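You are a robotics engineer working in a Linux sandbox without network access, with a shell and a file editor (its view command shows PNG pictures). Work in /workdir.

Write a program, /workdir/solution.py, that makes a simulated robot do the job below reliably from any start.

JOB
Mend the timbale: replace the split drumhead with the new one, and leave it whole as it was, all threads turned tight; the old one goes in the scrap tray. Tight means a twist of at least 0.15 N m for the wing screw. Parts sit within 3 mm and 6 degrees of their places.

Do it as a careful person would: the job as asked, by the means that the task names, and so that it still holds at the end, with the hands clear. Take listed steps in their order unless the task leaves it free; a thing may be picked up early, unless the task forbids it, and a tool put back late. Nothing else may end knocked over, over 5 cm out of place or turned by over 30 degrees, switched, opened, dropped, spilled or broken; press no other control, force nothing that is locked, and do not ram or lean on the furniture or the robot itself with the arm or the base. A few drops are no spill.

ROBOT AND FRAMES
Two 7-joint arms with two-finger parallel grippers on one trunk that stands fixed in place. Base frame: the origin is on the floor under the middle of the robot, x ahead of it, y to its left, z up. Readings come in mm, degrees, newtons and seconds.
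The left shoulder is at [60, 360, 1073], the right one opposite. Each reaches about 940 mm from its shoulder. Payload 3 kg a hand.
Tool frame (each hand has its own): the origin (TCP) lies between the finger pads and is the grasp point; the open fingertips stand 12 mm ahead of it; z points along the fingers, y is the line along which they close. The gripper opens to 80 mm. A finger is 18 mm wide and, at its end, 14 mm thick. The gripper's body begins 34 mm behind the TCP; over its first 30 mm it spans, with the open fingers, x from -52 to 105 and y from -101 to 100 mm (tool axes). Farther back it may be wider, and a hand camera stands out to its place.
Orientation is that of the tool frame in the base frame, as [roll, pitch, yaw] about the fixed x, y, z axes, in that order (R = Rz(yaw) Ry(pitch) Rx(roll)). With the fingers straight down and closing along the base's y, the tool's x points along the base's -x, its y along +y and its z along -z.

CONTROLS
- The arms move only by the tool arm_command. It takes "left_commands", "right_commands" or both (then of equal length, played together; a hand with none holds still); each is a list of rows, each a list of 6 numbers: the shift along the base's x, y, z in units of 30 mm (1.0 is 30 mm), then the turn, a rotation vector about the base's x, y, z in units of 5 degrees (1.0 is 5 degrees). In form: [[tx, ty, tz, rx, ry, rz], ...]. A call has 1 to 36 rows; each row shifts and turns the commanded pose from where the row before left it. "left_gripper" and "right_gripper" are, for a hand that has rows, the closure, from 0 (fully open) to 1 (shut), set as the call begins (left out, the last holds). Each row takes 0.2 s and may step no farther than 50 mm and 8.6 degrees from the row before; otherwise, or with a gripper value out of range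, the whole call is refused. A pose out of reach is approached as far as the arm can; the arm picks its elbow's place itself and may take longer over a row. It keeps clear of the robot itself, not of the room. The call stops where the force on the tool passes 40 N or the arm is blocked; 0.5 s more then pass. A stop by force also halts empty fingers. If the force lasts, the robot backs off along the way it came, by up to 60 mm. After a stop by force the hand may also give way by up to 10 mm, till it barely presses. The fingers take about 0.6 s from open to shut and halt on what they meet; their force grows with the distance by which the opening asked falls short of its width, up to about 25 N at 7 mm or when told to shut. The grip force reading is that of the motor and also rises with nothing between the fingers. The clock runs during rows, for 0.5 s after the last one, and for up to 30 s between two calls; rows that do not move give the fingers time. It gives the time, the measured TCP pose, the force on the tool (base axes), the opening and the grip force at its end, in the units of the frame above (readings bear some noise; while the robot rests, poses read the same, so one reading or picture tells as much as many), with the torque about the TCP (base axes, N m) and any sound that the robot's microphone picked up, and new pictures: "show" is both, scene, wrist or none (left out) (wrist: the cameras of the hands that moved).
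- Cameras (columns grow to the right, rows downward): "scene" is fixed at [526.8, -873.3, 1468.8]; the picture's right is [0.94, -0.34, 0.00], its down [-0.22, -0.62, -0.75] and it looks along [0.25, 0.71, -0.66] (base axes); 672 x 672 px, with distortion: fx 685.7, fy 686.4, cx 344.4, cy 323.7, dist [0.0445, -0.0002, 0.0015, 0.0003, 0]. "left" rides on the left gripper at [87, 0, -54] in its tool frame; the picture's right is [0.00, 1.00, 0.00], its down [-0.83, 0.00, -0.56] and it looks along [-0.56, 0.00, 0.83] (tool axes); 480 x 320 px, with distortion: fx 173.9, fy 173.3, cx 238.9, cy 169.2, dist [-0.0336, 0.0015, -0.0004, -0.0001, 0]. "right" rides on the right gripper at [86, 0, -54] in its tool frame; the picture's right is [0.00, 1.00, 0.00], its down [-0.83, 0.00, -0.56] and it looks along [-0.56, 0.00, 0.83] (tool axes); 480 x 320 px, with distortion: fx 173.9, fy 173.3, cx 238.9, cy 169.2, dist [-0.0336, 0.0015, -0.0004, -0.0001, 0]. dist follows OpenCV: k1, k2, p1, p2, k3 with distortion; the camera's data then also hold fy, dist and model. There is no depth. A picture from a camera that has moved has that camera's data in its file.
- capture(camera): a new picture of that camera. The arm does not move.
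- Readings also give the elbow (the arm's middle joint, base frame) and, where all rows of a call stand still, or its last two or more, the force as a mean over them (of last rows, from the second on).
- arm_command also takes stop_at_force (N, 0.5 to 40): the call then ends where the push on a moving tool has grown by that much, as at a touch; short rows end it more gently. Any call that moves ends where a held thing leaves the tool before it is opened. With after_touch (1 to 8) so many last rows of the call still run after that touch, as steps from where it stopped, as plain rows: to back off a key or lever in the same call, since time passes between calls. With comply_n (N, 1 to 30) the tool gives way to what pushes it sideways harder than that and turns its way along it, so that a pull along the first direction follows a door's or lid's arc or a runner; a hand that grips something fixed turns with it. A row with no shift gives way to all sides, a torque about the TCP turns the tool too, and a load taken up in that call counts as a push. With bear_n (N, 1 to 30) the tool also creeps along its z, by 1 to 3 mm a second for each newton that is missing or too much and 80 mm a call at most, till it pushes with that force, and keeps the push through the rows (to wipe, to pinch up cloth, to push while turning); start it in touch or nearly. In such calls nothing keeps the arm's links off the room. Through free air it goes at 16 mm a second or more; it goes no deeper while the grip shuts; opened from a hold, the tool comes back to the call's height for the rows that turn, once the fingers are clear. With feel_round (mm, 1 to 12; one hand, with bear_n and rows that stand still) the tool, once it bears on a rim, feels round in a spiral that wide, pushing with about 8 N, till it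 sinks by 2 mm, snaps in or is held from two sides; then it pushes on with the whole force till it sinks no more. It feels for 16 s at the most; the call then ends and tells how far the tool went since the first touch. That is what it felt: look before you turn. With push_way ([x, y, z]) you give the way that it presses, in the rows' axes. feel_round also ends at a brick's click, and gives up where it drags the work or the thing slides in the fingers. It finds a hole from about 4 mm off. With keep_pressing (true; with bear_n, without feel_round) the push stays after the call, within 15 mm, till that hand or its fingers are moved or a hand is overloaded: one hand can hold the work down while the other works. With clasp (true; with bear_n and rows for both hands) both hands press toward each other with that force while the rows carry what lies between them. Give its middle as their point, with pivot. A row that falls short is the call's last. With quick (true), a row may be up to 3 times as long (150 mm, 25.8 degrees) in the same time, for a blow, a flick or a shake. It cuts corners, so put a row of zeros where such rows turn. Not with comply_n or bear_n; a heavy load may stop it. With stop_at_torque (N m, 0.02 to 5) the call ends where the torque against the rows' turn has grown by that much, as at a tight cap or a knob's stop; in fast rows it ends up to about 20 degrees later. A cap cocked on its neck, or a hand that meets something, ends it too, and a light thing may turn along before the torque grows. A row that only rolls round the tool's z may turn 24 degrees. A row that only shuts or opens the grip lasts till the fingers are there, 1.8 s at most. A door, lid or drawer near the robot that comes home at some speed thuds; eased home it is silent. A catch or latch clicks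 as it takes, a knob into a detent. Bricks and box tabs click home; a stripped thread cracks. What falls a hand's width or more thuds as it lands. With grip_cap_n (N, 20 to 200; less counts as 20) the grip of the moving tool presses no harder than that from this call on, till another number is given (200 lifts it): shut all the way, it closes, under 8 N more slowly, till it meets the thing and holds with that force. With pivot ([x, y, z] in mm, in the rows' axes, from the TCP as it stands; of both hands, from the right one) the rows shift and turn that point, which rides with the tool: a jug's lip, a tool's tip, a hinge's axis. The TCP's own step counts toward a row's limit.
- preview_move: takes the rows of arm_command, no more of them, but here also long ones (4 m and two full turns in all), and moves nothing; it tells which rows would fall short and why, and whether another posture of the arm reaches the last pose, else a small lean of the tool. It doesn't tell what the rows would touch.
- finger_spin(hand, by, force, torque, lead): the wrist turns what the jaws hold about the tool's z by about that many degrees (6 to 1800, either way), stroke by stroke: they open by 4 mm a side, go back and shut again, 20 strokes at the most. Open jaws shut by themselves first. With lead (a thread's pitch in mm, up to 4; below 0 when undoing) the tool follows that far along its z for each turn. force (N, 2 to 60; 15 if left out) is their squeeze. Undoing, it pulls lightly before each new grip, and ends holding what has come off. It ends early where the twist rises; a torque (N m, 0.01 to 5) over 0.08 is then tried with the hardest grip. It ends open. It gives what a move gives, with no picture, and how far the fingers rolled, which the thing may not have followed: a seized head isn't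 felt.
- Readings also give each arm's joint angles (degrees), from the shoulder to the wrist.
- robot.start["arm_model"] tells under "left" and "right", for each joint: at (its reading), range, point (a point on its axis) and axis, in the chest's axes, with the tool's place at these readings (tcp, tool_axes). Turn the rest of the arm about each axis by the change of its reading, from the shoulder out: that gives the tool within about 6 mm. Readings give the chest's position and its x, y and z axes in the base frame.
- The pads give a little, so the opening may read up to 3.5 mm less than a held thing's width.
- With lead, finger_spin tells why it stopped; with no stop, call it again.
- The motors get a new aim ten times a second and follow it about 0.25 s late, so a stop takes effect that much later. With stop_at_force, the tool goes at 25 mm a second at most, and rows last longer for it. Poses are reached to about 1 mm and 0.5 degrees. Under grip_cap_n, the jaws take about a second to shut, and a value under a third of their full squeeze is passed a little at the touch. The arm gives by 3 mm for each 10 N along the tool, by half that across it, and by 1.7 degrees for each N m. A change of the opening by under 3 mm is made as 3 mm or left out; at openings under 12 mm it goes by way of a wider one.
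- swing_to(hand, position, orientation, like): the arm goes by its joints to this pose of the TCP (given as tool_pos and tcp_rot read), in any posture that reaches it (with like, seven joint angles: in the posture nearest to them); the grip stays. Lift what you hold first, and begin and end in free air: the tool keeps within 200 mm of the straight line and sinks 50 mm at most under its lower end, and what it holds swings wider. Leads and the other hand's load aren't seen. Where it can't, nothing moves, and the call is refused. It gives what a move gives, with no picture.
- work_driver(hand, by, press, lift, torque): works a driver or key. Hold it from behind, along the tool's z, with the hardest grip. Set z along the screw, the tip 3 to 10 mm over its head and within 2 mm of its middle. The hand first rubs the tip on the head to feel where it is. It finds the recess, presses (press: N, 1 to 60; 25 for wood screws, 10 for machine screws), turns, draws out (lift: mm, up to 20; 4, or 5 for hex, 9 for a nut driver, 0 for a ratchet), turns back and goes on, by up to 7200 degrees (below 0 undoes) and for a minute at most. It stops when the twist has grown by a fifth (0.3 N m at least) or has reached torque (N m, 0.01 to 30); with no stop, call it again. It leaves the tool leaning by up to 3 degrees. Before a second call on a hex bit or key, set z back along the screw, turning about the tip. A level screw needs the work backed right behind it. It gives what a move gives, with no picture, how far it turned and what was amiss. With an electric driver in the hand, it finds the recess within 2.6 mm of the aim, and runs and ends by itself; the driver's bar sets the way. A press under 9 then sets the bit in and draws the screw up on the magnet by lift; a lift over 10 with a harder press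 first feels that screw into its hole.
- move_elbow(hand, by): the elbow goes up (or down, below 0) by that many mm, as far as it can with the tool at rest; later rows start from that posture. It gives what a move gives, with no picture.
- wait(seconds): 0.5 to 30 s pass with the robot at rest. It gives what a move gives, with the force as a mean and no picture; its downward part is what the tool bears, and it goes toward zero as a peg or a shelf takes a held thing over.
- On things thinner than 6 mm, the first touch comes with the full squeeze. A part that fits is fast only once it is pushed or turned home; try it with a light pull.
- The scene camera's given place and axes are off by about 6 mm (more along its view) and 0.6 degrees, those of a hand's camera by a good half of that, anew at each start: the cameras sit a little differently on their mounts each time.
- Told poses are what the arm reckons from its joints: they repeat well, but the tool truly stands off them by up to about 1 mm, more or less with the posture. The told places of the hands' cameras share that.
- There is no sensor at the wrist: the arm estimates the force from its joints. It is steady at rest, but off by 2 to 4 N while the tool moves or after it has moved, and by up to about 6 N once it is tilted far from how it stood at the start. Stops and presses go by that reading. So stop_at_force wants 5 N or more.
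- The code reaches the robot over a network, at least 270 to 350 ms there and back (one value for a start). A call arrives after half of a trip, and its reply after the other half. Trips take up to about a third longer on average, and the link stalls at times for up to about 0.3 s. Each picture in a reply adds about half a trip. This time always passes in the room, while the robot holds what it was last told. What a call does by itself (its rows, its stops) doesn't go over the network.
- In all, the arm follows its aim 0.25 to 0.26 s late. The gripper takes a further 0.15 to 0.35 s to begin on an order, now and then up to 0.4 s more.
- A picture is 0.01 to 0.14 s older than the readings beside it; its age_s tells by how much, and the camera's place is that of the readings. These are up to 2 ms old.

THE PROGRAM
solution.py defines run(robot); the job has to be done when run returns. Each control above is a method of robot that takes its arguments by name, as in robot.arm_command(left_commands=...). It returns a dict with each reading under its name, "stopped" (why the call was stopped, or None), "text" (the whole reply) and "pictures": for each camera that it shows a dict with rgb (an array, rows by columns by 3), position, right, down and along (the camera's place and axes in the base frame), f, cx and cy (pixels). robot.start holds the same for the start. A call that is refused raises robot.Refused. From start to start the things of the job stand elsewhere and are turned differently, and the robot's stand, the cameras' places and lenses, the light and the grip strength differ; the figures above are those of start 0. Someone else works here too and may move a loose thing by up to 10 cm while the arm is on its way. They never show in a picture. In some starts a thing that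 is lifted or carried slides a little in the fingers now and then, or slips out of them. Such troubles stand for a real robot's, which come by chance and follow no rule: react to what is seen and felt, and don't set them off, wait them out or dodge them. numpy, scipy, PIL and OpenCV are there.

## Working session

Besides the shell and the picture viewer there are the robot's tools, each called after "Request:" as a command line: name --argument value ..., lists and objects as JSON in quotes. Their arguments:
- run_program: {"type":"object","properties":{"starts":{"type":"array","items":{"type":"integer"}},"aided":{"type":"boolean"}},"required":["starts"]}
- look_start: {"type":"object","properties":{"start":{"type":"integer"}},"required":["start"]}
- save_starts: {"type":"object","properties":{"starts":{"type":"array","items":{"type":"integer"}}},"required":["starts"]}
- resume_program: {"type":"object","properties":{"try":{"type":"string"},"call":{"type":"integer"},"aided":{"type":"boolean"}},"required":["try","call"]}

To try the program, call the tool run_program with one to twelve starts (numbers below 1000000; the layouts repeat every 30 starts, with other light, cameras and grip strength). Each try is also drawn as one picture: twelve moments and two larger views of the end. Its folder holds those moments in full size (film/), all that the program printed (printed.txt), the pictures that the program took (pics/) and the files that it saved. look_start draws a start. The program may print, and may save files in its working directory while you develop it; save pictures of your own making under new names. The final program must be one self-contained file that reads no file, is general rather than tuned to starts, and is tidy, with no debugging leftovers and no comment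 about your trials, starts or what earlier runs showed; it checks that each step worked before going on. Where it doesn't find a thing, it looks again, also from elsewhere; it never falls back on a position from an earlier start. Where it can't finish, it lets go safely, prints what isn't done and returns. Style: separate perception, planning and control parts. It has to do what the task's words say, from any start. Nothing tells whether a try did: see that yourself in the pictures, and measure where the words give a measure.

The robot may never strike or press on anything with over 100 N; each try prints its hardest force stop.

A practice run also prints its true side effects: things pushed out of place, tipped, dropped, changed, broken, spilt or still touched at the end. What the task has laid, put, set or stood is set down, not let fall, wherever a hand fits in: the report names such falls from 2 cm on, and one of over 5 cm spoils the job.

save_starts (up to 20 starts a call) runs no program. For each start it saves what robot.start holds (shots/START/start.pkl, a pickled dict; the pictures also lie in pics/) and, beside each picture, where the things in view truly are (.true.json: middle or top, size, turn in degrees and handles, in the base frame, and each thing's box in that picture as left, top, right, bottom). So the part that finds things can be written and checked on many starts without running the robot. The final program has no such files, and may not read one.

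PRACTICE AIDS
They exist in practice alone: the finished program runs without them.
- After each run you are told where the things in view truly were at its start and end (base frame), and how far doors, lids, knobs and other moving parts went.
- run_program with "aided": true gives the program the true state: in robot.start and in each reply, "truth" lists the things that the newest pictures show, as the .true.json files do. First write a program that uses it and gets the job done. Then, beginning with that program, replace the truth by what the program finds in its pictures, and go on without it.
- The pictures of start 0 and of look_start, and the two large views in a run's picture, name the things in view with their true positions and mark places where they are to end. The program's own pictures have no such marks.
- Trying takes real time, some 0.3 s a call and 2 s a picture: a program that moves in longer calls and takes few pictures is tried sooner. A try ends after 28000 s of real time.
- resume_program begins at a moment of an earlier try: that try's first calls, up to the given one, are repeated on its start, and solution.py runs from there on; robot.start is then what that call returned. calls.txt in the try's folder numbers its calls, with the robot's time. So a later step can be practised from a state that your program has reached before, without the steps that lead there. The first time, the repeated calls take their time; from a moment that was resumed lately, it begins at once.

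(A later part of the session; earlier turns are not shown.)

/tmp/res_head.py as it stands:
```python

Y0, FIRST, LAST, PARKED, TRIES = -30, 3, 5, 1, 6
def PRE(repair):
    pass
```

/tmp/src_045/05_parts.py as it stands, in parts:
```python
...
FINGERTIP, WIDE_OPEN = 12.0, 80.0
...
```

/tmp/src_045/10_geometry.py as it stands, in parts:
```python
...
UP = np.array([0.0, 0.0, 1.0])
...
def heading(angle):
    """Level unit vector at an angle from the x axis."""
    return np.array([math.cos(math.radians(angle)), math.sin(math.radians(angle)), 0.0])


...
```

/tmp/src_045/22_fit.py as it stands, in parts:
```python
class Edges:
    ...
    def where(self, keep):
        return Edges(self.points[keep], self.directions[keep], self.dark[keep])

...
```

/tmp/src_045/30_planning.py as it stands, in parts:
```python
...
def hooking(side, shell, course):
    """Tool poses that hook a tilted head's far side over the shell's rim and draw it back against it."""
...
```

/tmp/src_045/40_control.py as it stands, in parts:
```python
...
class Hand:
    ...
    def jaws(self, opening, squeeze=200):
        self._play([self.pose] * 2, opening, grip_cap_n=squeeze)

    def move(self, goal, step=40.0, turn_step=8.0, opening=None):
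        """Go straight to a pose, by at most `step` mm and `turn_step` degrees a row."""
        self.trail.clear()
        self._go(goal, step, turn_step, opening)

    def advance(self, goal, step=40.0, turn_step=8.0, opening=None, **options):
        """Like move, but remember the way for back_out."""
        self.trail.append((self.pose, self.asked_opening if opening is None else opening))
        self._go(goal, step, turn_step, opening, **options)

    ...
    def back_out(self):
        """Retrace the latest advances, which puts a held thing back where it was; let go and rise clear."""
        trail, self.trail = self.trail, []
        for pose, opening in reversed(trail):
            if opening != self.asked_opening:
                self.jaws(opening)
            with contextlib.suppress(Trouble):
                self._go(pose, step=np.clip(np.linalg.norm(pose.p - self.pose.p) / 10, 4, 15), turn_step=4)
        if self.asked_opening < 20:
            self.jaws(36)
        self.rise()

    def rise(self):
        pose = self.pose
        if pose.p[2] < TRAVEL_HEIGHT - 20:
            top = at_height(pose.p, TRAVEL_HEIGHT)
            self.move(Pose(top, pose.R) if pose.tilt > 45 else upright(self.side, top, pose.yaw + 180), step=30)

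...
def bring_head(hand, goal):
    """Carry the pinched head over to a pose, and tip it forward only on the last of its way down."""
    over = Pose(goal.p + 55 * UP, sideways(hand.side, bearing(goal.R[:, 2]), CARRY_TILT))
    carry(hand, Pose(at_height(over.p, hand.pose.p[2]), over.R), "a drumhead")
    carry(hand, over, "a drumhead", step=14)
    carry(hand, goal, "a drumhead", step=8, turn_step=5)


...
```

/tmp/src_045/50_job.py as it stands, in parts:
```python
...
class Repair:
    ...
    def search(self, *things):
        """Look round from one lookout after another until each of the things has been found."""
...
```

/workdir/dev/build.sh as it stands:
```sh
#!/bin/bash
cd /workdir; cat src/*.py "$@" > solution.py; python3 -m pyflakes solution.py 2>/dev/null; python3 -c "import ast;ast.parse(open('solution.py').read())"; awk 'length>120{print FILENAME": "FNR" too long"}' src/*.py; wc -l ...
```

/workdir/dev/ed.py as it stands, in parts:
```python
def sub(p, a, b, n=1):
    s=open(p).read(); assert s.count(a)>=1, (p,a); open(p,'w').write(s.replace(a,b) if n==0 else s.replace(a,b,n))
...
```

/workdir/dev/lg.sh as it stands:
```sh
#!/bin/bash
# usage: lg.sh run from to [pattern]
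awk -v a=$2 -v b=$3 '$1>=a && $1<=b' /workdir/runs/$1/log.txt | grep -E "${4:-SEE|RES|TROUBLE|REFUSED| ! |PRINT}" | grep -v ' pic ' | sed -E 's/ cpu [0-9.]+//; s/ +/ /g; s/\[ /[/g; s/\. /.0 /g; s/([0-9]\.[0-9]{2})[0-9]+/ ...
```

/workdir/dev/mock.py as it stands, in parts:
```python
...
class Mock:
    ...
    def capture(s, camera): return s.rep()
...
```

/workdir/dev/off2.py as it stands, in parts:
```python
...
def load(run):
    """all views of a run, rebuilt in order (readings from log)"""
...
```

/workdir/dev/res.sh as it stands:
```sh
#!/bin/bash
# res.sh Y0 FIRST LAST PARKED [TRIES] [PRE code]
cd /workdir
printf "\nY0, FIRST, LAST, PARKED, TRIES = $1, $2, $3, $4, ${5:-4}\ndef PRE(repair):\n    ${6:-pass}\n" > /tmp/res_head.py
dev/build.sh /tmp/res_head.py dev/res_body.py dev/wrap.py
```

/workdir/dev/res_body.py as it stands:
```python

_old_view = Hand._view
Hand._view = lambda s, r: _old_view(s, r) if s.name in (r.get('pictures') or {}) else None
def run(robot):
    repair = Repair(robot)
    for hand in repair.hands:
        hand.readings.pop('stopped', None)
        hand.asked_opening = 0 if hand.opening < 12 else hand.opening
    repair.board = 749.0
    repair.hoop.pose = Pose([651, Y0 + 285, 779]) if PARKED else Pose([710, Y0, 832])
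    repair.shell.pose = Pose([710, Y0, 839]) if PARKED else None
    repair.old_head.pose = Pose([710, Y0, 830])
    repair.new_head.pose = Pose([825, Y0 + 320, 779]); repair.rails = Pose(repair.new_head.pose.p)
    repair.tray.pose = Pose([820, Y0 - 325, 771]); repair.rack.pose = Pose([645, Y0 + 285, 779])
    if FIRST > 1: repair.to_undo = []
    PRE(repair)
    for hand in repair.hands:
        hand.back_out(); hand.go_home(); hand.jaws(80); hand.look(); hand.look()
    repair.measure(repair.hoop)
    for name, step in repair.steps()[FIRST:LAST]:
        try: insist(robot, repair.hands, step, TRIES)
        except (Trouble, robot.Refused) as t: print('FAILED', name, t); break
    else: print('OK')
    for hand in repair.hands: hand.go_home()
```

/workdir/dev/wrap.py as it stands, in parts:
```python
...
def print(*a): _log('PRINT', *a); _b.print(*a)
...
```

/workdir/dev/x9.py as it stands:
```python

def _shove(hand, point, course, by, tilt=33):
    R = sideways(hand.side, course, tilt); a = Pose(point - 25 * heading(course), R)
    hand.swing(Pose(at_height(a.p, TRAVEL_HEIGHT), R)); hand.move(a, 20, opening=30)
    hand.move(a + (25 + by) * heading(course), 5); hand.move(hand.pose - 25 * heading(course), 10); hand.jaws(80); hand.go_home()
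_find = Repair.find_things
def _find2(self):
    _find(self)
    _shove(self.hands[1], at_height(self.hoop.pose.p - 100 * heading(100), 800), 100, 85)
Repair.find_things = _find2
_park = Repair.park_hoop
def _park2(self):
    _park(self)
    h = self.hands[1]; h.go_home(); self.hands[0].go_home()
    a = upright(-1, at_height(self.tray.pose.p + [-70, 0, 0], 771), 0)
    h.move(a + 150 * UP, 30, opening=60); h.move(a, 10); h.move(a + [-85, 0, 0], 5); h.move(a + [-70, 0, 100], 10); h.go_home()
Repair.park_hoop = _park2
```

Request:
run_program --starts '[3]' --aided true

```text
start 3: the program ran to its end; ended at 120 s after 48 calls; force stops 1, the hardest at 41 N; side effects: none; picture: runs/046_start3/film.png
truly, at the start (base frame, mm): new drumhead middle [825.0, 290.0, 784.0], turned -90.0 degrees; drum hoop middle [710.0, -30.0, 843.0], turned -90.0 degrees; wing screw middle [780.0, -100.0, 834.0], turned -90.0 degrees; wing screw middle [780.0, 40.0, 834.0], turned -90.0 degrees; wing screw middle [640.0, 40.0, 835.0], turned -90.0 degrees; wing screw middle [640.0, -100.0, 835.0], turned -90.0 degrees; split drumhead middle [710.0, -30.0, 836.0], turned -90.0 degrees; scrap tray top [820.0, -355.0, 753.0], turned -90.0 degrees; timbale shell middle [710.0, -30.0, 794.0], turned -90.0 degrees; scrap tray middle [820.0, -355.0, 760.0], turned -90.0 degrees; drum board middle [760.0, -30.0, 759.0], turned -90.0 degrees; orange synth lead middle [736.0, -615.0, 742.0]; orange synth plug middle [838.0, -594.0, 745.0], turned -46.0 degrees
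truly, at the end (base frame, mm): new drumhead middle [825.0, 290.0, 784.0], turned -90.0 degrees; drum hoop middle [710.0, -30.0, 843.0], turned -90.0 degrees; wing screw middle [780.0, -100.0, 834.0], turned -90.0 degrees; wing screw middle [780.0, 40.0, 834.0], turned -90.0 degrees; wing screw middle [640.0, 40.0, 835.0], turned -90.0 degrees; wing screw middle [640.0, -100.0, 835.0], turned -90.0 degrees; split drumhead middle [710.0, -30.0, 836.0], turned -90.0 degrees; scrap tray top [821.0, -362.0, 753.0], turned -89.0 degrees; blue synth lead middle [736.0, 555.0, 742.0]
Stopped because the right hand cannot reach its goal. Not done: find the drum and the parts; undo the screws; take off the hoop; put the split head in the scrap tray; put the new head on the shell; put the hoop back on; start the screws in their threads; turn the screws tight.
```

```bash
cd /workdir; W=200 dev/lg.sh 046_start3 0 420 'SEE (locate|find)_(hoop|head|tray|shell|rack)|TROUBLE|REFUSED| ! ' | sed -E 's/ Tz [-0-9.]+//; s/ DR .*//; s/ q \[[^]]*\]//; s/ dyaw.*//' | cut -c1-170
```

```text
 6 8.8 SEE find_hoop [708.8 -32.7 834.6] yaw 1.3 tilt 1.0 err [-1.2 -2.7 2.3]
 13 32.3 SEE locate_hoop [710.5 -29.3 832.3] yaw -0.0 tilt 0.7 err [0.5 0.7 0.0 ]
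 19 45.2 SEE find_head [826.5 288.5 775.0 ] yaw 0.0 tilt 0.7 err [1.5 -1.5 -3.6]
 19 45.2 SEE find_tray [821.0 -355.4 771.3] yaw 0.1 tilt 0.0 err [1.0 -0.4 0.3]
 19 45.2 SEE find_rack [643.6 254.5 779.3] yaw 0.0 tilt 0.0 
 21 52.1 ! _find2>_shove>move r [736.4,-151.1,814.7] [127.6,-0.7,-171.3] o 30.0 F [0.0,0.4,0.2] stopped in row 12 (right hand): the force on the tool passed its limi
 21 52.1 TROUBLE the right hand met something in its way _find2>_shove>move>_check_arrival>_trouble
 28 65.8 SEE find_hoop [709.1 -32.0 833.8] yaw 0.5 tilt 0.9 err [-0.9 -2.0 1.5]
 35 88.2 SEE locate_hoop [710.0 -29.4 832.4] yaw 0.0 tilt 0.2 err [0.0 0.6 0.1]
 41 103.0 SEE find_head [828.6 291.8 772.2] yaw 0.0 tilt 2.3 err [3.6 1.8 -6.5]
 41 103.0 SEE find_tray [821.1 -359.4 771.4] yaw 0.0 tilt 0.0 err [1.1 -0.4 0.4]
 41 103.0 SEE find_rack [642.6 254.8 779.4] yaw -0.4 tilt 0.0 
 43 110.1 TROUBLE the right hand cannot reach its goal _find2>_shove>move>_check_arrival>_trouble
 44 113.1 TROUBLE the right hand cannot reach its goal back_out>rise>move>_check_arrival>_trouble
```

```bash
cd /workdir; W=230 dev/lg.sh 046_start3 20 23 '.' | sed -E 's/ Tz [-0-9.]+//; s/ DR .*//'; W=230 dev/lg.sh 046_start3 42 50 '.' | sed -E 's/ Tz [-0-9.]+//; s/ DR .*//'
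```

```text
 20 48.6 .0 _find2>_shove>swing r [731.9,-151.7,1020.5] [123.1,0.2,-169.7] o 80.2 F [0.2,1.1,0.4] q [-10 36 19 85 48 73 -25]
 21 52.1 ! _find2>_shove>move r [736.4,-151.1,814.7] [127.6,-0.7,-171.3] o 30.0 F [0.0,0.4,0.2] q [-6 54 17 83 46 60 -34] stopped in row 12 (right hand): the force on the tool passed its limit at 41 N (the readin
 21 52.1 TROUBLE the right hand met something in its way _find2>_shove>move>_check_arrival>_trouble
 22 54.5 .0 back_out>rise>move r [735.4,-150.4,1021.3] [126.9,-0.5,-171.2] o 30.0 F [-1.2,1.7,0.2] q [-9 35 19 85 46 71 -21]
 23 56.9 .0 _find2>search>go_home>swing l [449.9,418.4,1050.1] [179.9,-0.1,179.9] o 80.2 F [-0.5,-2.0,0.7] q [-9 -26 1 148 0 58 -9]
 42 106.8 .0 _find2>_shove>swing r [731.8,-153.3,1020.4] [122.9,0.0,-169.6] o 80.2 F [0.2,1.1,0.9] q [-12 37 21 85 47 73 -24]
 43 110.1 .0 _find2>_shove>move r [734.0,-148.8,812.2] [126.7,-0.1,-170.6] o 30.4 F [-1.5,6.1,23.3] q [-6 55 17 82 47 60 -35]
 43 110.1 TROUBLE the right hand cannot reach its goal _find2>_shove>move>_check_arrival>_trouble
 44 113.1 .0 back_out>rise>move r [731.4,-151.0,1006.2] [123.1,0.0,-170.4] o 30.4 F [-0.4,-0.2,1.6] q [-11 37 20 86 48 71 -25]
 44 113.1 TROUBLE the right hand cannot reach its goal back_out>rise>move>_check_arrival>_trouble
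 44 113.1 PRINT Stopped because the right hand cannot reach its goal.0 Not done: find the drum and the parts; undo the screws; take off the hoop; put the split head in the scrap tray; put the new head on the shell; put the hoop ba
 45 115.5 .0 go_home>swing l [450.8,419.1,1050.2] [179.9,-0.1,-179.9] o 80.2 F [0.1,-0.4,1.1] q [-8 -25 0 148 0 58 -8]
 46 118.3 .0 go_home>swing r [449.9,-419.6,1049.6] [179.7,0.0,180.0] o 30.4 F [1.4,-0.2,0.4] q [-9 -26 0 148 0 58 -9]
 47 118.3 END left new drumhead [825.0,290.0,784.0] [779.0,790.0] yaw -90.0 tilt 0
 47 118.3 END left drum hoop [710.0,-30.0,843.0] [832.0,854.0] yaw -90.0 tilt 0
 47 118.3 END left wing screw [780.0,-100.0,834.0] [797.0,872.0] yaw -90.0 tilt 0
 47 118.3 END left wing screw [780.0,40.0,834.0] [797.0,872.0] yaw -90.0 tilt 0
 47 118.3 END left wing screw [640.0,40.0,835.0] [797.0,872.0] yaw -90.0 tilt 0
 47 118.3 END left wing screw [640.0,-100.0,835.0] [797.0,872.0] yaw -90.0 tilt 0
 47 118.3 END left split drumhead [710.0,-30.0,836.0] [830.0,841.0] yaw -90.0 tilt 0
 48 118.3 END right new drumhead [825.0,290.0,784.0] [779.0,790.0] yaw -90.0 tilt 0
 48 118.3 END right drum hoop [710.0,-30.0,843.0] [832.0,854.0] yaw -90.0 tilt 0
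 48 118.3 END right wing screw [780.0,-100.0,834.0] [797.0,872.0] yaw -90.0 tilt 0
 48 118.3 END right wing screw [780.0,40.0,834.0] [797.0,872.0] yaw -90.0 tilt 0
 48 118.3 END right wing screw [640.0,40.0,835.0] [797.0,872.0] yaw -90.0 tilt 0
 48 118.3 END right wing screw [640.0,-100.0,835.0] [797.0,872.0] yaw -90.0 tilt 0
 48 118.3 END right split drumhead [710.0,-30.0,836.0] [830.0,841.0] yaw -90.0 tilt 0
```

```bash
cd /workdir; python3 - <<'E'
exec(open('/workdir/dev/ed.py').read())
C='/workdir/src/40_control.py'
sub(C, """            self.jaws(36)
        self.rise()
""", """            self.jaws(36)
        with contextlib.suppress(Trouble):
            self.rise()
""")
sub('/workdir/dev/x9.py', "heading(100), 800), 100, 85)", "heading(100), 832), 100, 85)")
E
dev/build.sh dev/x9.py dev/wrap.py
```

```text
1562 solution.py
```

Request:
run_program --starts '[3]' --aided true

```text
start 3: the program ran to its end; ended at 1333 s after 507 calls; force stops 0; side effects: td shell was pushed out of place; picture: runs/047_start3/film.png
truly, at the start (base frame, mm): new drumhead middle [825.0, 290.0, 784.0], turned -90.0 degrees; drum hoop middle [710.0, -30.0, 843.0], turned -90.0 degrees; wing screw middle [780.0, -100.0, 834.0], turned -90.0 degrees; wing screw middle [780.0, 40.0, 834.0], turned -90.0 degrees; wing screw middle [640.0, 40.0, 835.0], turned -90.0 degrees; wing screw middle [640.0, -100.0, 835.0], turned -90.0 degrees; split drumhead middle [710.0, -30.0, 836.0], turned -90.0 degrees; scrap tray top [820.0, -355.0, 753.0], turned -90.0 degrees; timbale shell middle [710.0, -30.0, 794.0], turned -90.0 degrees; scrap tray middle [820.0, -355.0, 760.0], turned -90.0 degrees; drum board middle [760.0, -30.0, 759.0], turned -90.0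 degrees; orange synth lead middle [736.0, -615.0, 742.0]; orange synth plug middle [838.0, -594.0, 745.0], turned -46.0 degrees
truly, at the end (base frame, mm): new drumhead middle [697.0, 53.0, 835.0], turned -120.0 degrees; drum hoop middle [655.0, 303.0, 782.0], turned -61.0 degrees; wing screw middle [749.0, 280.0, 802.0], turned 9.0 degrees; wing screw middle [681.0, 400.0, 770.0], turned 40.0 degrees; wing screw middle [547.0, 326.0, 765.0], turned 60.0 degrees; wing screw middle [629.0, 209.0, 788.0], turned -13.0 degrees; split drumhead middle [762.0, -346.0, 758.0], turned -135.0 degrees; scrap tray top [755.0, -351.0, 753.0], turned -90.0 degrees; scrap tray middle [755.0, -351.0, 760.0], turned -90.0 degrees; blue synth lead middle [736.0, 555.0, 742.0]
Stopped because the fingers do not hold a leaning screw. Not done: put the hoop back on; start the screws in their threads; turn the screws tight.
```

```bash
cd /workdir; W=200 dev/lg.sh 047_start3 20 400 'SEE (locate|find)_(hoop|head|tray|shell|rack)|TROUBLE|REFUSED| ! ' | sed -E 's/ Tz [-0-9.]+//; s/ DR .*//; s/ q \[[^]]*\]//; s/ dyaw.*//' | cut -c1-170; grep -E "TROUBLE|REFUSED" runs/047_start3/log.txt | cut -c1-200
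```

```text
 38 92.0 SEE locate_hoop [697.4 54.6 832.7] yaw 0.3 tilt 0.7 err [-0.6 0.6 0.4]
 44 108.8 SEE locate_hoop [696.8 54.9 832.1] yaw 0.2 tilt 0.5 err [-1.2 0.9 -0.2]
 218 643.7 SEE locate_rack [643.7 258.7 779.3] yaw -0.4 tilt 0.0 
 224 653.8 SEE locate_hoop [696.4 55.6 832.5] yaw 0.0 tilt 0.3 err [-0.6 1.6 0.2]
 243 695.7 SEE locate_hoop [649.3 258.9 779.1] yaw -0.9 tilt 0.5 err [-0.7 0.9 -0.2]
 253 726.9 SEE locate_tray None 
 259 737.3 SEE find_tray [753.9 -352.6 771.3] yaw 0.2 tilt 0.0 err [-0.1 -0.6 0.3]
 262 742.1 SEE locate_tray [754.8 -352.9 771.3] yaw -0.0 tilt 0.0 err [0.8 -0.9 0.3]
 268 754.1 SEE locate_head [696.9 54.8 830.4] yaw 0.0 tilt 0.3 err [-0.1 -0.2 0.7]
 273 767.0 SEE locate_head [696.8 54.4 828.8] yaw 0.0 tilt 0.2 err [-0.2 -0.6 -0.8]
 294 805.8 SEE locate_tray [755.3 -351.9 771.3] yaw -0.0 tilt 0.0 err [0.3 -0.9 0.3]
 300 815.3 SEE locate_head [762.0 -345.5 753.8] yaw -0.0 tilt 0.1 err [-0.0 0.5 1.2]
 308 835.5 SEE locate_shell [695.7 55.3 839.3] yaw -0.4 tilt 0.0 err [-1.3 1.3 0.3]
 314 850.5 SEE locate_head [823.8 294.8 779.6] yaw 0.0 tilt 0.7 err [-1.2 1.8 0.9]
 319 864.7 SEE locate_head [822.5 293.5 778.6] yaw 0.0 tilt 0.7 err [-2.5 0.5 -0.0 ]
 339 905.8 SEE locate_shell [696.2 54.4 839.3] yaw 0.1 tilt 0.0 err [-0.8 0.4 0.3]
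 345 921.2 SEE locate_head [697.1 54.3 833.7] yaw -0.4 tilt 2.4 err [-0.9 2.3 0.1]
 350 933.7 SEE locate_head [695.3 52.8 833.7] yaw -0.4 tilt 1.8 err [-2.7 0.8 0.1]
 370 971.6 SEE locate_shell [696.5 54.6 839.3] yaw 0.1 tilt 0.0 err [-0.5 0.6 0.3]
 376 987.3 SEE locate_head [696.5 55.0 830.7] yaw 0.1 tilt 0.7 err [-0.5 2.0 1.0 ]
 441  1185.7 TROUBLE the left hand met something in its way refit_hoop>lift_hoop>advance>_check_arrival>_trouble
 453  1210.9 TROUBLE the fingers do not hold a leaning screw refit_hoop>clear_foot>stand_screw_up>_trouble
 465  1238.8 TROUBLE the fingers do not hold a leaning screw refit_hoop>clear_foot>stand_screw_up>_trouble
 477  1266.0 TROUBLE the fingers do not hold a leaning screw refit_hoop>clear_foot>stand_screw_up>_trouble
 489  1293.1 TROUBLE the fingers do not hold a leaning screw refit_hoop>clear_foot>stand_screw_up>_trouble
 501  1322.1 TROUBLE the fingers do not hold a leaning screw refit_hoop>clear_foot>stand_screw_up>_trouble
```

```bash
cd /workdir; W=200 dev/lg.sh 047_start3 322 335 '.' | sed -E 's/ Tz [-0-9.]+//; s/ DR .*//; s/ q \[[^]]*\]//; s/ dyaw.*//' | cut -c1-150;  W=200 dev/lg.sh 047_start3 377 445 'SEE|TROUBLE| ! |stand_screw_up>jaws' | sed -E 's/ Tz [-0-9.]+//; s/ DR .*//; s/ q \[[^]]*\]//' | cut -c1-170
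```

```text
 322 871.1 .0 pick_head>pinch_head>jaws l [816.6,369.2,833.3] [-107.9,-0.1,-176.0] o 6.1 F [0.3,2.1,-0.4]
 323 873.3 .0 pick_head>carry>advance l [817.0,369.3,924.6] [-82.4,0.0,-175.9] o 6.1 F [-0.4,2.8,0.0]
 324 874.6 .0 pick_head>carry>advance l [817.0,369.3,953.2] [-82.1,-0.2,-175.9] o 6.1 F [0.2,3.0,1.4]
 325 878.1 .0 bring_head>carry>advance l [723.9,132.3,953.4] [-81.8,0.3,159.6] o 6.1 F [-2.2,4.0,0.8]
 326 879.5 .0 bring_head>carry>advance l [724.8,131.8,930.0] [-82.7,0.0,159.6] o 6.1 F [0.0,2.7,9.4]
 327 882.0 .0 bring_head>carry>advance l [723.8,130.8,868.0] [-103.6,0.0,159.3] o 6.1 F [-0.5,-0.7,4.1]
 328 883.8 .0 seat_new_head>seat_head>advance l [725.6,137.0,868.5] [-103.7,0.2,159.7] o 6.1 F [-1.3,-3.4,1.8]
 329 886.5 .0 seat_new_head>seat_head>jaws l [725.9,136.0,869.5] [-104.4,0.2,159.8] o 80.2 F [-0.3,0.1,1.0]
 330 888.1 .0 seat_new_head>seat_head>move l [733.5,158.3,867.8] [-103.8,0.0,159.6] o 80.2 F [-2.1,-1.9,1.6]
 331 890.3 .0 seat_new_head>seat_head>move l [737.1,168.6,928.5] [-103.5,0.0,159.7] o 80.2 F [0.0,0.8,-0.9]
 332 891.9 .0 swing>rise>move l [737.0,168.3,1020.2] [-103.6,-0.1,159.7] o 80.2 F [-1.5,1.8,-1.1]
 333 895.2 .0 measure>go_home>swing l [450.2,419.9,1049.9] [-179.8,0.0,179.9] o 80.2 F [0.9,-0.7,-2.1]
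 334 898.5 .0 measure>survey>move l [695.9,55.7,945.1] [180.0,-0.1,180.0] o 80.2 F [-0.1,-2.4,0.1]
 382 1005.6 SEE locate_screw None 
 388 1021.0 SEE locate_screw None 
 394 1036.5 SEE locate_screw None 
 400 1052.2 SEE locate_screw None 
 406 1065.6 SEE locate_shell [696.5 54.6 839.3] yaw 0.1 tilt 0.0 err [-0.5 0.6 0.3] dyaw 0.1 | true [697.0 54.0 839.] tilt 0 top 839.0
 412 1080.9 SEE locate_hoop None 
 418 1095.4 SEE find_hoop [646.5 306.8 790.6] yaw 36.3 tilt 4.8 err [-8.5 3.8 19.3] dyaw 7.3 | true [655.0 303.0 771.3] tilt 15 top 822.0
 425 1127.6 SEE locate_hoop None 
 431 1142.6 SEE find_hoop [652.5 299.8 776.5] yaw 31.6 tilt 4.4 err [-2.5 -3.2 5.2] dyaw 2.6 | true [655.0 303.0 771.3] tilt 15 top 822.0
 438 1172.3 SEE locate_hoop [656.6 302.8 771.8] yaw 30.0 tilt 14.5 err [1.6 -0.2 0.5] dyaw 1.0 | true [655.0 303.0 771.3] tilt 15 top 822.0
 441 1185.7 ! refit_hoop>lift_hoop>advance l [625.8,381.5,786.9] [-167.2,7.4,-159.0] o 23.9 F [0.5,1.7,0.4] stopped in row 5 (left hand): the force on the tool chang
 441 1185.7 TROUBLE the left hand met something in its way refit_hoop>lift_hoop>advance>_check_arrival>_trouble
```

View /workdir/runs/047_start3/film.png

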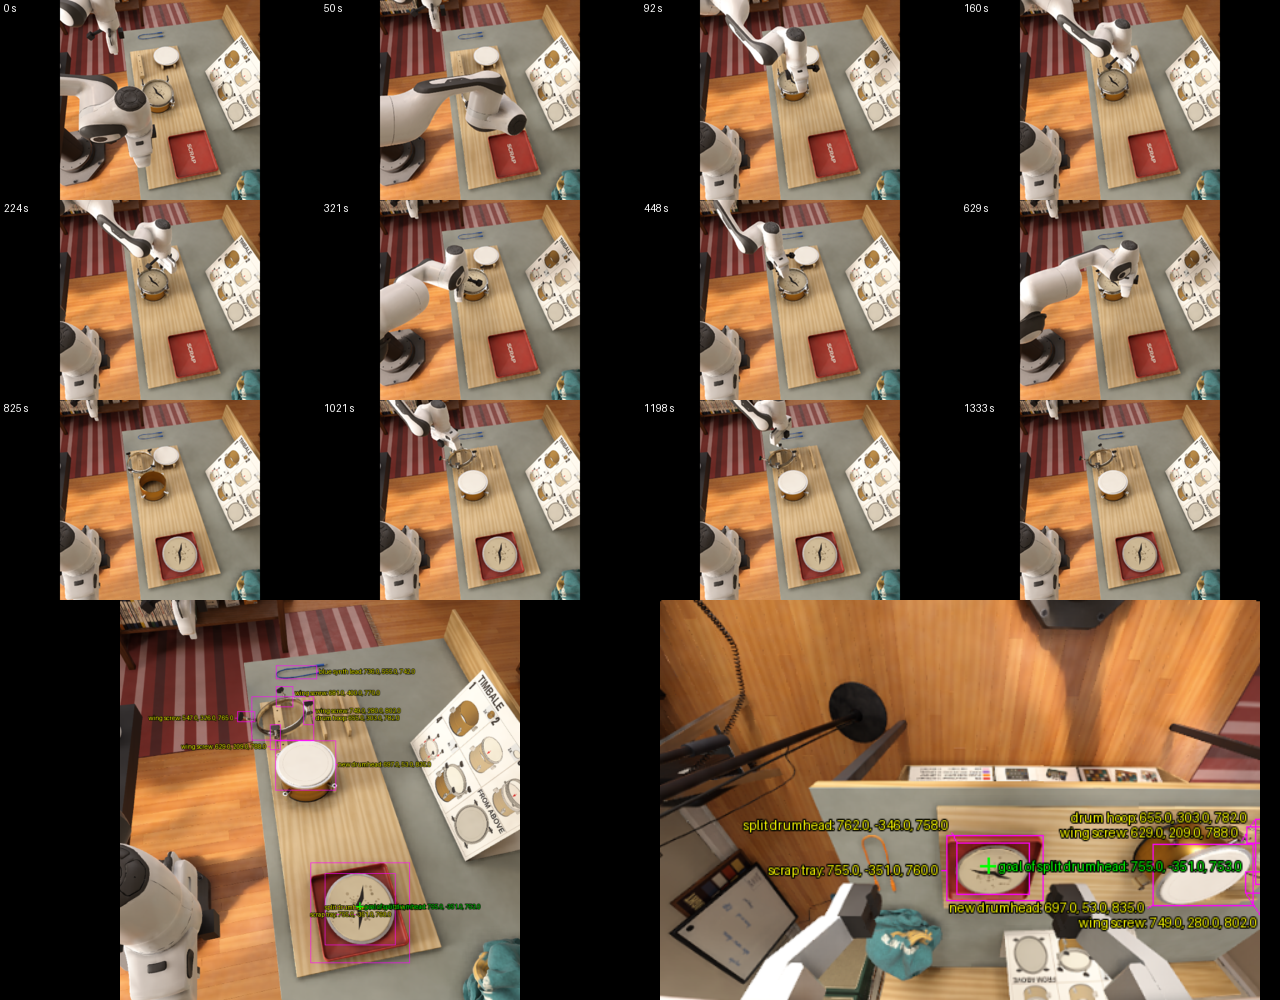

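```bash
cd /workdir; cat > dev/parked.py <<'E'
import re,glob,sys
for f in sorted(sum((glob.glob(f'/workdir/runs/{p}_*/log.txt') for p in sys.argv[1:]),[])):
    L=open(f).read().split('\n'); H=[]; where=''
    for l in L:
        m=re.match(r'\s*\d+\s+[\d.]+ \. pic \d+ \w+ (\S+)',l)
        if m: where=m[1]
        m=re.search(r'SEE locate_hoop \[(.*?)\] yaw (\S+) tilt (\S+)',l)
        if m and float(m[1].split()[2])<800: H.append((where.split('>')[0][:4],*[round(float(x),1) for x in m[1].split()],m[2],m[3]))
    S=[re.search(r'tilt (\S+)',l)[1] if 'tilt' in l else 'None' for i,l in enumerate(L) if 'SEE locate_screw' in l and 'clear_foot' in L[i-1]]
    print(f.split('/')[-2][-3:],*H[:2],S[:4])
E
python3 dev/parked.py 045 035
```

```text
110 ('park', 651.5, 154.6, 779.3, '0.1', '0.1') ('refi', 651.3, 154.7, 779.2, '0.0', '0.3') ['0.0', '0.0', '0.0', '0.0']
111 ('park', 651.3, 256.5, 779.3, '-0.2', '1.1') ('refi', 651.2, 256.5, 779.6, '-0.1', '0.5') ['0.0', '0.0', '0.0', '0.0']
112 ('park', 649.3, 252.2, 777.8, '-0.7', '0.7') []
113 ('park', 651.8, 252.6, 779.1, '-0.1', '0.5') ('refi', 651.8, 252.9, 779.1, '-0.2', '0.6') ['0.0', '0.0', '0.0', '0.0']
114 ('park', 650.0, 154.7, 778.5, '-1.0', '0.5') ('refi', 650.4, 154.6, 778.6, '-1.0', '0.6') ['0.0', '0.0', '0.0', '6.8']
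115 ('park', 651.4, 255.4, 778.4, '0.3', '0.8') ('refi', 651.3, 255.4, 778.2, '0.3', '0.8') ['0.0', '0.0', '0.0', '0.0']
116 ('park', 649.1, 254.6, 778.0, '-0.6', '0.4') []
117 ('park', 652.0, 256.1, 779.2, '-0.4', '0.3') ('refi', 652.4, 256.4, 778.8, '-0.5', '0.6') ['0.0', '0.0', '0.0', '0.0']
118 ('park', 650.3, 253.8, 778.9, '-0.2', '1.4') ('refi', 650.6, 253.6, 778.8, '-0.5', '1.7') ['0.0', '0.0', '0.0', '9.9']
119 ('park', 652.5, 254.2, 778.8, '0.4', '0.6') ('refi', 652.3, 254.2, 778.6, '0.4', '0.8') ['0.0', '0.0', '0.0', '6.6']
120 ('park', 648.1, 154.3, 778.2, '-0.3', '0.1') ('refi', 648.2, 154.4, 778.0, '-0.3', '0.2') ['0.0', '0.0', '0.0', '0.0']
121 ('park', 650.8, 205.2, 778.6, '-0.3', '0.7') ('refi', 650.9, 205.1, 778.7, '-0.2', '0.7') ['0.0', '0.0', '0.0', '0.0']
122 ('park', 652.6, 155.1, 778.7, '0.2', '0.4') ('refi', 652.5, 154.9, 779.0, '0.2', '0.2') ['0.0', '0.0', '0.0', '0.0']
123 ('park', 652.4, 252.5, 778.9, '0.5', '1.8') ('refi', 652.2, 252.7, 778.9, '0.5', '1.6') ['7.3', '0.0', '0.0', '5.8']
124 ('park', 651.5, 204.8, 779.1, '-1.1', '1.6') ('refi', 651.6, 204.7, 779.1, '-1.0', '1.1') ['0.0', '0.0', '0.0', '0.0']
125 ('park', 651.2, 306.0, 778.2, '-0.0', '0.8') ('refi', 651.4, 305.5, 778.5, '-0.0', '0.9') ['0.0', '0.0', '0.0', '0.0']
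126 ('park', 651.4, 254.8, 779.5, '-0.0', '0.4') ('refi', 651.6, 254.9, 779.3, '-0.1', '0.2') ['6.1', '0.0', '0.0', '0.0']
127 ('park', 650.4, 256.4, 779.0, '-0.2', '0.4') ('refi', 650.1, 256.4, 778.9, '-0.3', '0.4') ['0.0', '0.0', '0.0', '0.0']
128 ('park', 651.4, 252.8, 778.6, '0.5', '0.9') ('refi', 651.5, 253.0, 778.4, '0.6', '0.5') ['7.7', '0.0', '0.0', '6.2']
129 ('park', 651.5, 353.2, 778.6, '-0.2', '0.6') ('refi', 651.4, 353.2, 778.4, '-0.2', '0.4') ['7.4', '0.0', '0.0', '6.3']
```

```bash
cd /workdir; cat > dev/x10.py <<'E'

_cbr = course_between_rails; _C = []
def course_between_rails(*a):
    _C.append(_cbr(*a)); return _C[-1]
def seat_head(hand, shell, course):
    course = _C[-1]
    def st(tag):
        T = hand.robot.capture(camera='left').get('truth', []) + hand.robot.capture(camera='scene').get('truth', [])
        S = [t for t in T if t['name'] == 'wing screw' and t['centre'][0] > 690 and t['centre'][1] < Y0 + 285][:1] + [t for t in T if t['name'] == 'drum hoop'][:1]
        print(tag, [(t['centre'], t['yaw'], t['tilt']) for t in S])
    hooked, drawn = hooking(hand.side, shell, course)
    st('before %.0f' % course)
    bring_head(hand, hooked)
    hand.advance(drawn, step=2)
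    hand.jaws(WIDE_OPEN); st('open')
    for back in (10, 16, 22, 28, 34, 40):
        hand.move(drawn - back * heading(course) - 2 * UP, step=5); st(back)
    hand.move(drawn - 16 * heading(course) + 60 * UP, step=12)
E
dev/res.sh -130 4 5 1 2 >/dev/null; dev/build.sh /tmp/res_head.py dev/res_body.py dev/x10.py dev/wrap.py; grep -m2 "seat_new_head" runs/045_start120/log.txt | cut -c1-100;  grep -m2 "seat_new_head" runs/045_start129/log.txt | cut -c1-100; grep -m2 "seat_new_head" runs/047_start3/log.txt | cut -c1-100; grep -m2 "seat_new_head" runs/045_start123/log.txt | cut -c1-100
```

```text
1591 solution.py
 254   741.8 . seat_new_head>hand_for>go_home>swing>rise>move r [821.6, -457.8, 1020.1] [179.9, 0.1,
 255   746.7 . seat_new_head>hand_for>go_home>swing r [450.2, -420.1, 1050.6] [-179.9, 0.1, -180.0] 
 262   748.5 . seat_new_head>hand_for>go_home>swing>rise>move r [819.1, -258.1, 1020.2] [-180.0, 0.1
 263   753.1 . seat_new_head>hand_for>go_home>swing r [450.4, -419.9, 1049.8] [179.9, 0.0, 179.9] o 
 301   820.5 . seat_new_head>hand_for>go_home>swing>rise>move r [754.0, -352.6, 1019.8] [180.0, 0.1,
 302   825.1 . seat_new_head>hand_for>go_home>swing r [450.5, -419.2, 1050.9] [180.0, 0.1, -179.9] o
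 260   732.7 . seat_new_head>hand_for>go_home>swing>rise>move r [822.1, -356.5, 1020.3] [179.9, 0.0,
 261   737.4 . seat_new_head>hand_for>go_home>swing r [449.8, -420.0, 1049.9] [-179.9, 0.1, 179.9] o
```

Request:
resume_program --try "045_start120" --call 255 --aided true

```text
start 120: the program ran to its end; ended at 897 s after 80 calls; force stops 0; side effects: none; picture: runs/048_start120/film.png
truly, at the start (base frame, mm): new drumhead middle [825.0, 190.0, 784.0], turned -90.0 degrees; drum hoop middle [710.0, -130.0, 843.0], turned -90.0 degrees; wing screw middle [780.0, -200.0, 834.0], turned -90.0 degrees; wing screw middle [780.0, -60.0, 834.0], turned -90.0 degrees; wing screw middle [640.0, -60.0, 835.0], turned -90.0 degrees; wing screw middle [640.0, -200.0, 835.0], turned -90.0 degrees; split drumhead middle [710.0, -130.0, 836.0], turned -90.0 degrees; scrap tray top [820.0, -455.0, 753.0], turned -90.0 degrees; timbale shell middle [710.0, -130.0, 794.0], turned -90.0 degrees; scrap tray middle [820.0, -455.0, 760.0], turned -90.0 degrees; blue synth lead middle [736.0, 455.0, 742.0]; drum board middle [760.0, -130.0, 759.0], turned -90.0 degrees; blue synth plug middle [839.0, 434.0, 745.0], turned -1.0 degrees; blue synth plug middle [839.0, 476.0, 745.0], turned 49.0 degrees
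truly, at the end (base frame, mm): new drumhead middle [710.0, -129.0, 835.0], turned -90.0 degrees; drum hoop middle [639.0, 178.0, 778.0], turned -82.0 degrees; wing screw middle [718.0, 123.0, 796.0], turned -171.0 degrees; wing screw middle [697.0, 258.0, 771.0], turned -10.0 degrees; wing screw middle [546.0, 230.0, 767.0], turned -39.0 degrees; wing screw middle [581.0, 98.0, 776.0], turned -30.0 degrees; split drumhead middle [826.0, -454.0, 758.0], turned -135.0 degrees; scrap tray top [820.0, -455.0, 753.0], turned -90.0 degrees; blue synth lead middle [736.0, 455.0, 742.0]
before -90 [([718.0, 83.0, 786.0], 141.0, 4), ([649.0, 154.0, 790.0], -90.0, 0)]
open [([719.0, 88.0, 786.0], -175.0, 38), ([648.0, 156.0, 790.0], -89.0, 0)]
10 [([720.0, 94.0, 786.0], -173.0, 40), ([647.0, 160.0, 790.0], -88.0, 1)]
16 [([721.0, 98.0, 784.0], -174.0, 41), ([647.0, 162.0, 790.0], -87.0, 3)]
22 [([721.0, 104.0, 785.0], -174.0, 41), ([646.0, 166.0, 790.0], -85.0, 2)]
28 [([721.0, 109.0, 785.0], -174.0, 41), ([645.0, 169.0, 791.0], -84.0, 3)]
34 [([722.0, 113.0, 783.0], -175.0, 42), ([644.0, 172.0, 788.0], -83.0, 4)]
40 [([721.0, 119.0, 786.0], -173.0, 45), ([643.0, 177.0, 784.0], -83.0, 4)]
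OK
```

```bash
cd /workdir; cat > dev/x10.py <<'E'

_cbr = course_between_rails; _C = []; _sh = seat_head
def course_between_rails(*a):
    _C.append(_cbr(*a)); return _C[-1]
def seat_head(hand, shell, course):
    return _sh(hand, shell, _C[-1] + 90)
E
dev/build.sh /tmp/res_head.py dev/res_body.py dev/x10.py dev/wrap.py
```

```text
1579 solution.py
```

Request:
resume_program --try "045_start120" --call 255 --aided true

```text
start 120: the program ran to its end; ended at 970 s after 94 calls; force stops 0; side effects: none; picture: runs/049_start120/film.png
truly, at the start (base frame, mm): new drumhead middle [825.0, 190.0, 784.0], turned -90.0 degrees; drum hoop middle [710.0, -130.0, 843.0], turned -90.0 degrees; wing screw middle [780.0, -200.0, 834.0], turned -90.0 degrees; wing screw middle [780.0, -60.0, 834.0], turned -90.0 degrees; wing screw middle [640.0, -60.0, 835.0], turned -90.0 degrees; wing screw middle [640.0, -200.0, 835.0], turned -90.0 degrees; split drumhead middle [710.0, -130.0, 836.0], turned -90.0 degrees; scrap tray top [820.0, -455.0, 753.0], turned -90.0 degrees; timbale shell middle [710.0, -130.0, 794.0], turned -90.0 degrees; scrap tray middle [820.0, -455.0, 760.0], turned -90.0 degrees; blue synth lead middle [736.0, 455.0, 742.0]; drum board middle [760.0, -130.0, 759.0], turned -90.0 degrees; blue synth plug middle [839.0, 434.0, 745.0], turned -1.0 degrees; blue synth plug middle [839.0, 476.0, 745.0], turned 49.0 degrees
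truly, at the end (base frame, mm): new drumhead middle [826.0, 164.0, 784.0], turned -90.0 degrees; drum hoop middle [649.0, 154.0, 790.0], turned -90.0 degrees; wing screw middle [718.0, 83.0, 786.0], turned 141.0 degrees; wing screw middle [719.0, 223.0, 786.0], turned -27.0 degrees; wing screw middle [580.0, 225.0, 781.0], turned -25.0 degrees; wing screw middle [580.0, 85.0, 781.0], turned -37.0 degrees; split drumhead middle [826.0, -454.0, 758.0], turned -135.0 degrees; scrap tray top [820.0, -455.0, 753.0], turned -90.0 degrees; blue synth lead middle [736.0, 455.0, 742.0]
FAILED put the new head on the shell the left hand cannot reach its goal
```

```bash
cd /workdir; W=220 dev/lg.sh 049_start120 28 60 'SEE|TROUBLE|REFU| ! |carry|seat_head|swing' | sed -E 's/ Tz [-0-9.]+//; s/ dyaw.*//' | cut -c1-190; python3 -c "
import pickle; d=pickle.load(open('shots/3/start.pkl','rb')); m=d['arm_model']['left']; print([j['range'] for j in (m['joints'] if 'joints' in m else m)] )"
```

```text
 29 811.6 SEE locate_head [823.5 189.6 777.5] yaw 0.0 tilt 0.4 err [-1.5 -0.4 -1.1]
 33 820.8 .0 pick_head>carry>advance l [823.4,266.2,925.3] [-82.4,0.2,179.8] o 5.9 F [-0.9,0.2,2.5] q [-26 81 38 46 55 89 -27] DR [-0.6 -1.4 -1.7]
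 34 822.1 .0 pick_head>carry>advance l [823.4,264.2,953.4] [-81.8,-0.3,179.7] o 5.9 F [-1.0,0.0,2.0] q [-27 77 39 51 56 88 -27] DR [-0.7 -0.7 -1.1]
 35 827.5 .0 bring_head>carry>advance l [626.4,-129.1,953.5] [-82.2,0.1,-90.5] o 5.9 F [0.5,0.0,0.7] q [-11 96 78 106 164 97 -171] DR [-0.5 -0.8 -1.2]
 36 829.0 .0 bring_head>carry>advance l [625.8,-129.4,924.3] [-81.8,0.0,-90.3] o 5.9 F [-0.6,-0.8,1.0] q [-10 97 75 104 162 98 -168] DR [0.3 -0.6 -0.5]
 37 830.3 .0 bring_head>carry>advance l [626.5,-128.6,916.1] [-84.7,0.1,-90.8] o 5.9 F [-1.0,-1.9,2.1] q [-11 98 76 105 164 96 -169] DR [0.4 -1.2 -46.7]
 37 830.3 TROUBLE the left hand cannot reach its goal seat_new_head>seat_head>seat_head>bring_head>carry>advance>_check_arrival>_trouble
 48 862.5 .0 measure>go_home>swing l [449.6,419.8,1050.2] [-180.0,0.1,-179.8] o 80.0 F [1.2,-0.7,-0.5] q [-9 -26 0 148 0 57 -8] DR [0.4 0.2 -0.2]
 54 874.8 SEE locate_shell [708.8 -129.8 839.0 ] yaw -0.0 tilt 0.0 err [-0.2 -0.8 0.0 ]
 60 891.6 SEE locate_head [824.1 181.6 777.9] yaw 0.0 tilt 0.6 err [-0.9 0.6 -0.8]Traceback (most recent call last):
  File "<string>", line 2, in <module>
    import pickle; d=pickle.load(open('shots/3/start.pkl','rb')); m=d['arm_model']['left']; print([j['range'] for j in (m['joints'] if 'joints' in m else m)] )
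                                                                                                   ~^^^^^^^^^
TypeError: string indices must be integers, not 'str'
```

```bash
cd /workdir; ls; ls src dev; cat dev/build.sh; wc -l src/*
```

```text
dev
pics
runs
shots
solution.py
src
start0
dev:
build.sh
cam.py
depths.py
e1.py
e10.py
e11.py
e12.py
e13.py
e2.py
e3.py
e4.py
e5.py
e6.py
e7.py
e8.py
e9.py
ed.py
heads.py
hoopset.py
k2.py
k3.py
kin.py
lg.sh
lib.py
mk.sh
mock.py
off.py
off2.py
p1.py
p10.py
p11.py
p12.py
p13.py
p14.py
p15.py
p16.py
p2.py
p3.py
p4.py
p5.py
p6.py
p7.py
p8.py
p9.py
parked.py
pr.sh
pulls.py
res.sh
res_body.py
scoops.py
t1.py
tilts.py
tt.py
tw.py
view.py
wings.py
wrap.py
x1.py
x10.py
x2.py
x3.py
x4.py
x5.py
x6.py
x7.py
x8.py
x9.py

src:
00_head.py
05_parts.py
10_geometry.py
20_view.py
22_fit.py
24_camera.py
26_find.py
30_planning.py
40_control.py
50_job.py
#!/bin/bash
cd /workdir; cat src/*.py "$@" > solution.py; python3 -m pyflakes solution.py 2>/dev/null; python3 -c "import ast;ast.parse(open('solution.py').read())"; awk 'length>120{print FILENAME": "FNR" too long"}' src/*.py; wc -l solution.py
   14 src/00_head.py
   47 src/05_parts.py
   92 src/10_geometry.py
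   60 src/20_view.py
  144 src/22_fit.py
   47 src/24_camera.py
  232 src/26_find.py
  227 src/30_planning.py
  351 src/40_control.py
  266 src/50_job.py
 1480 total
```

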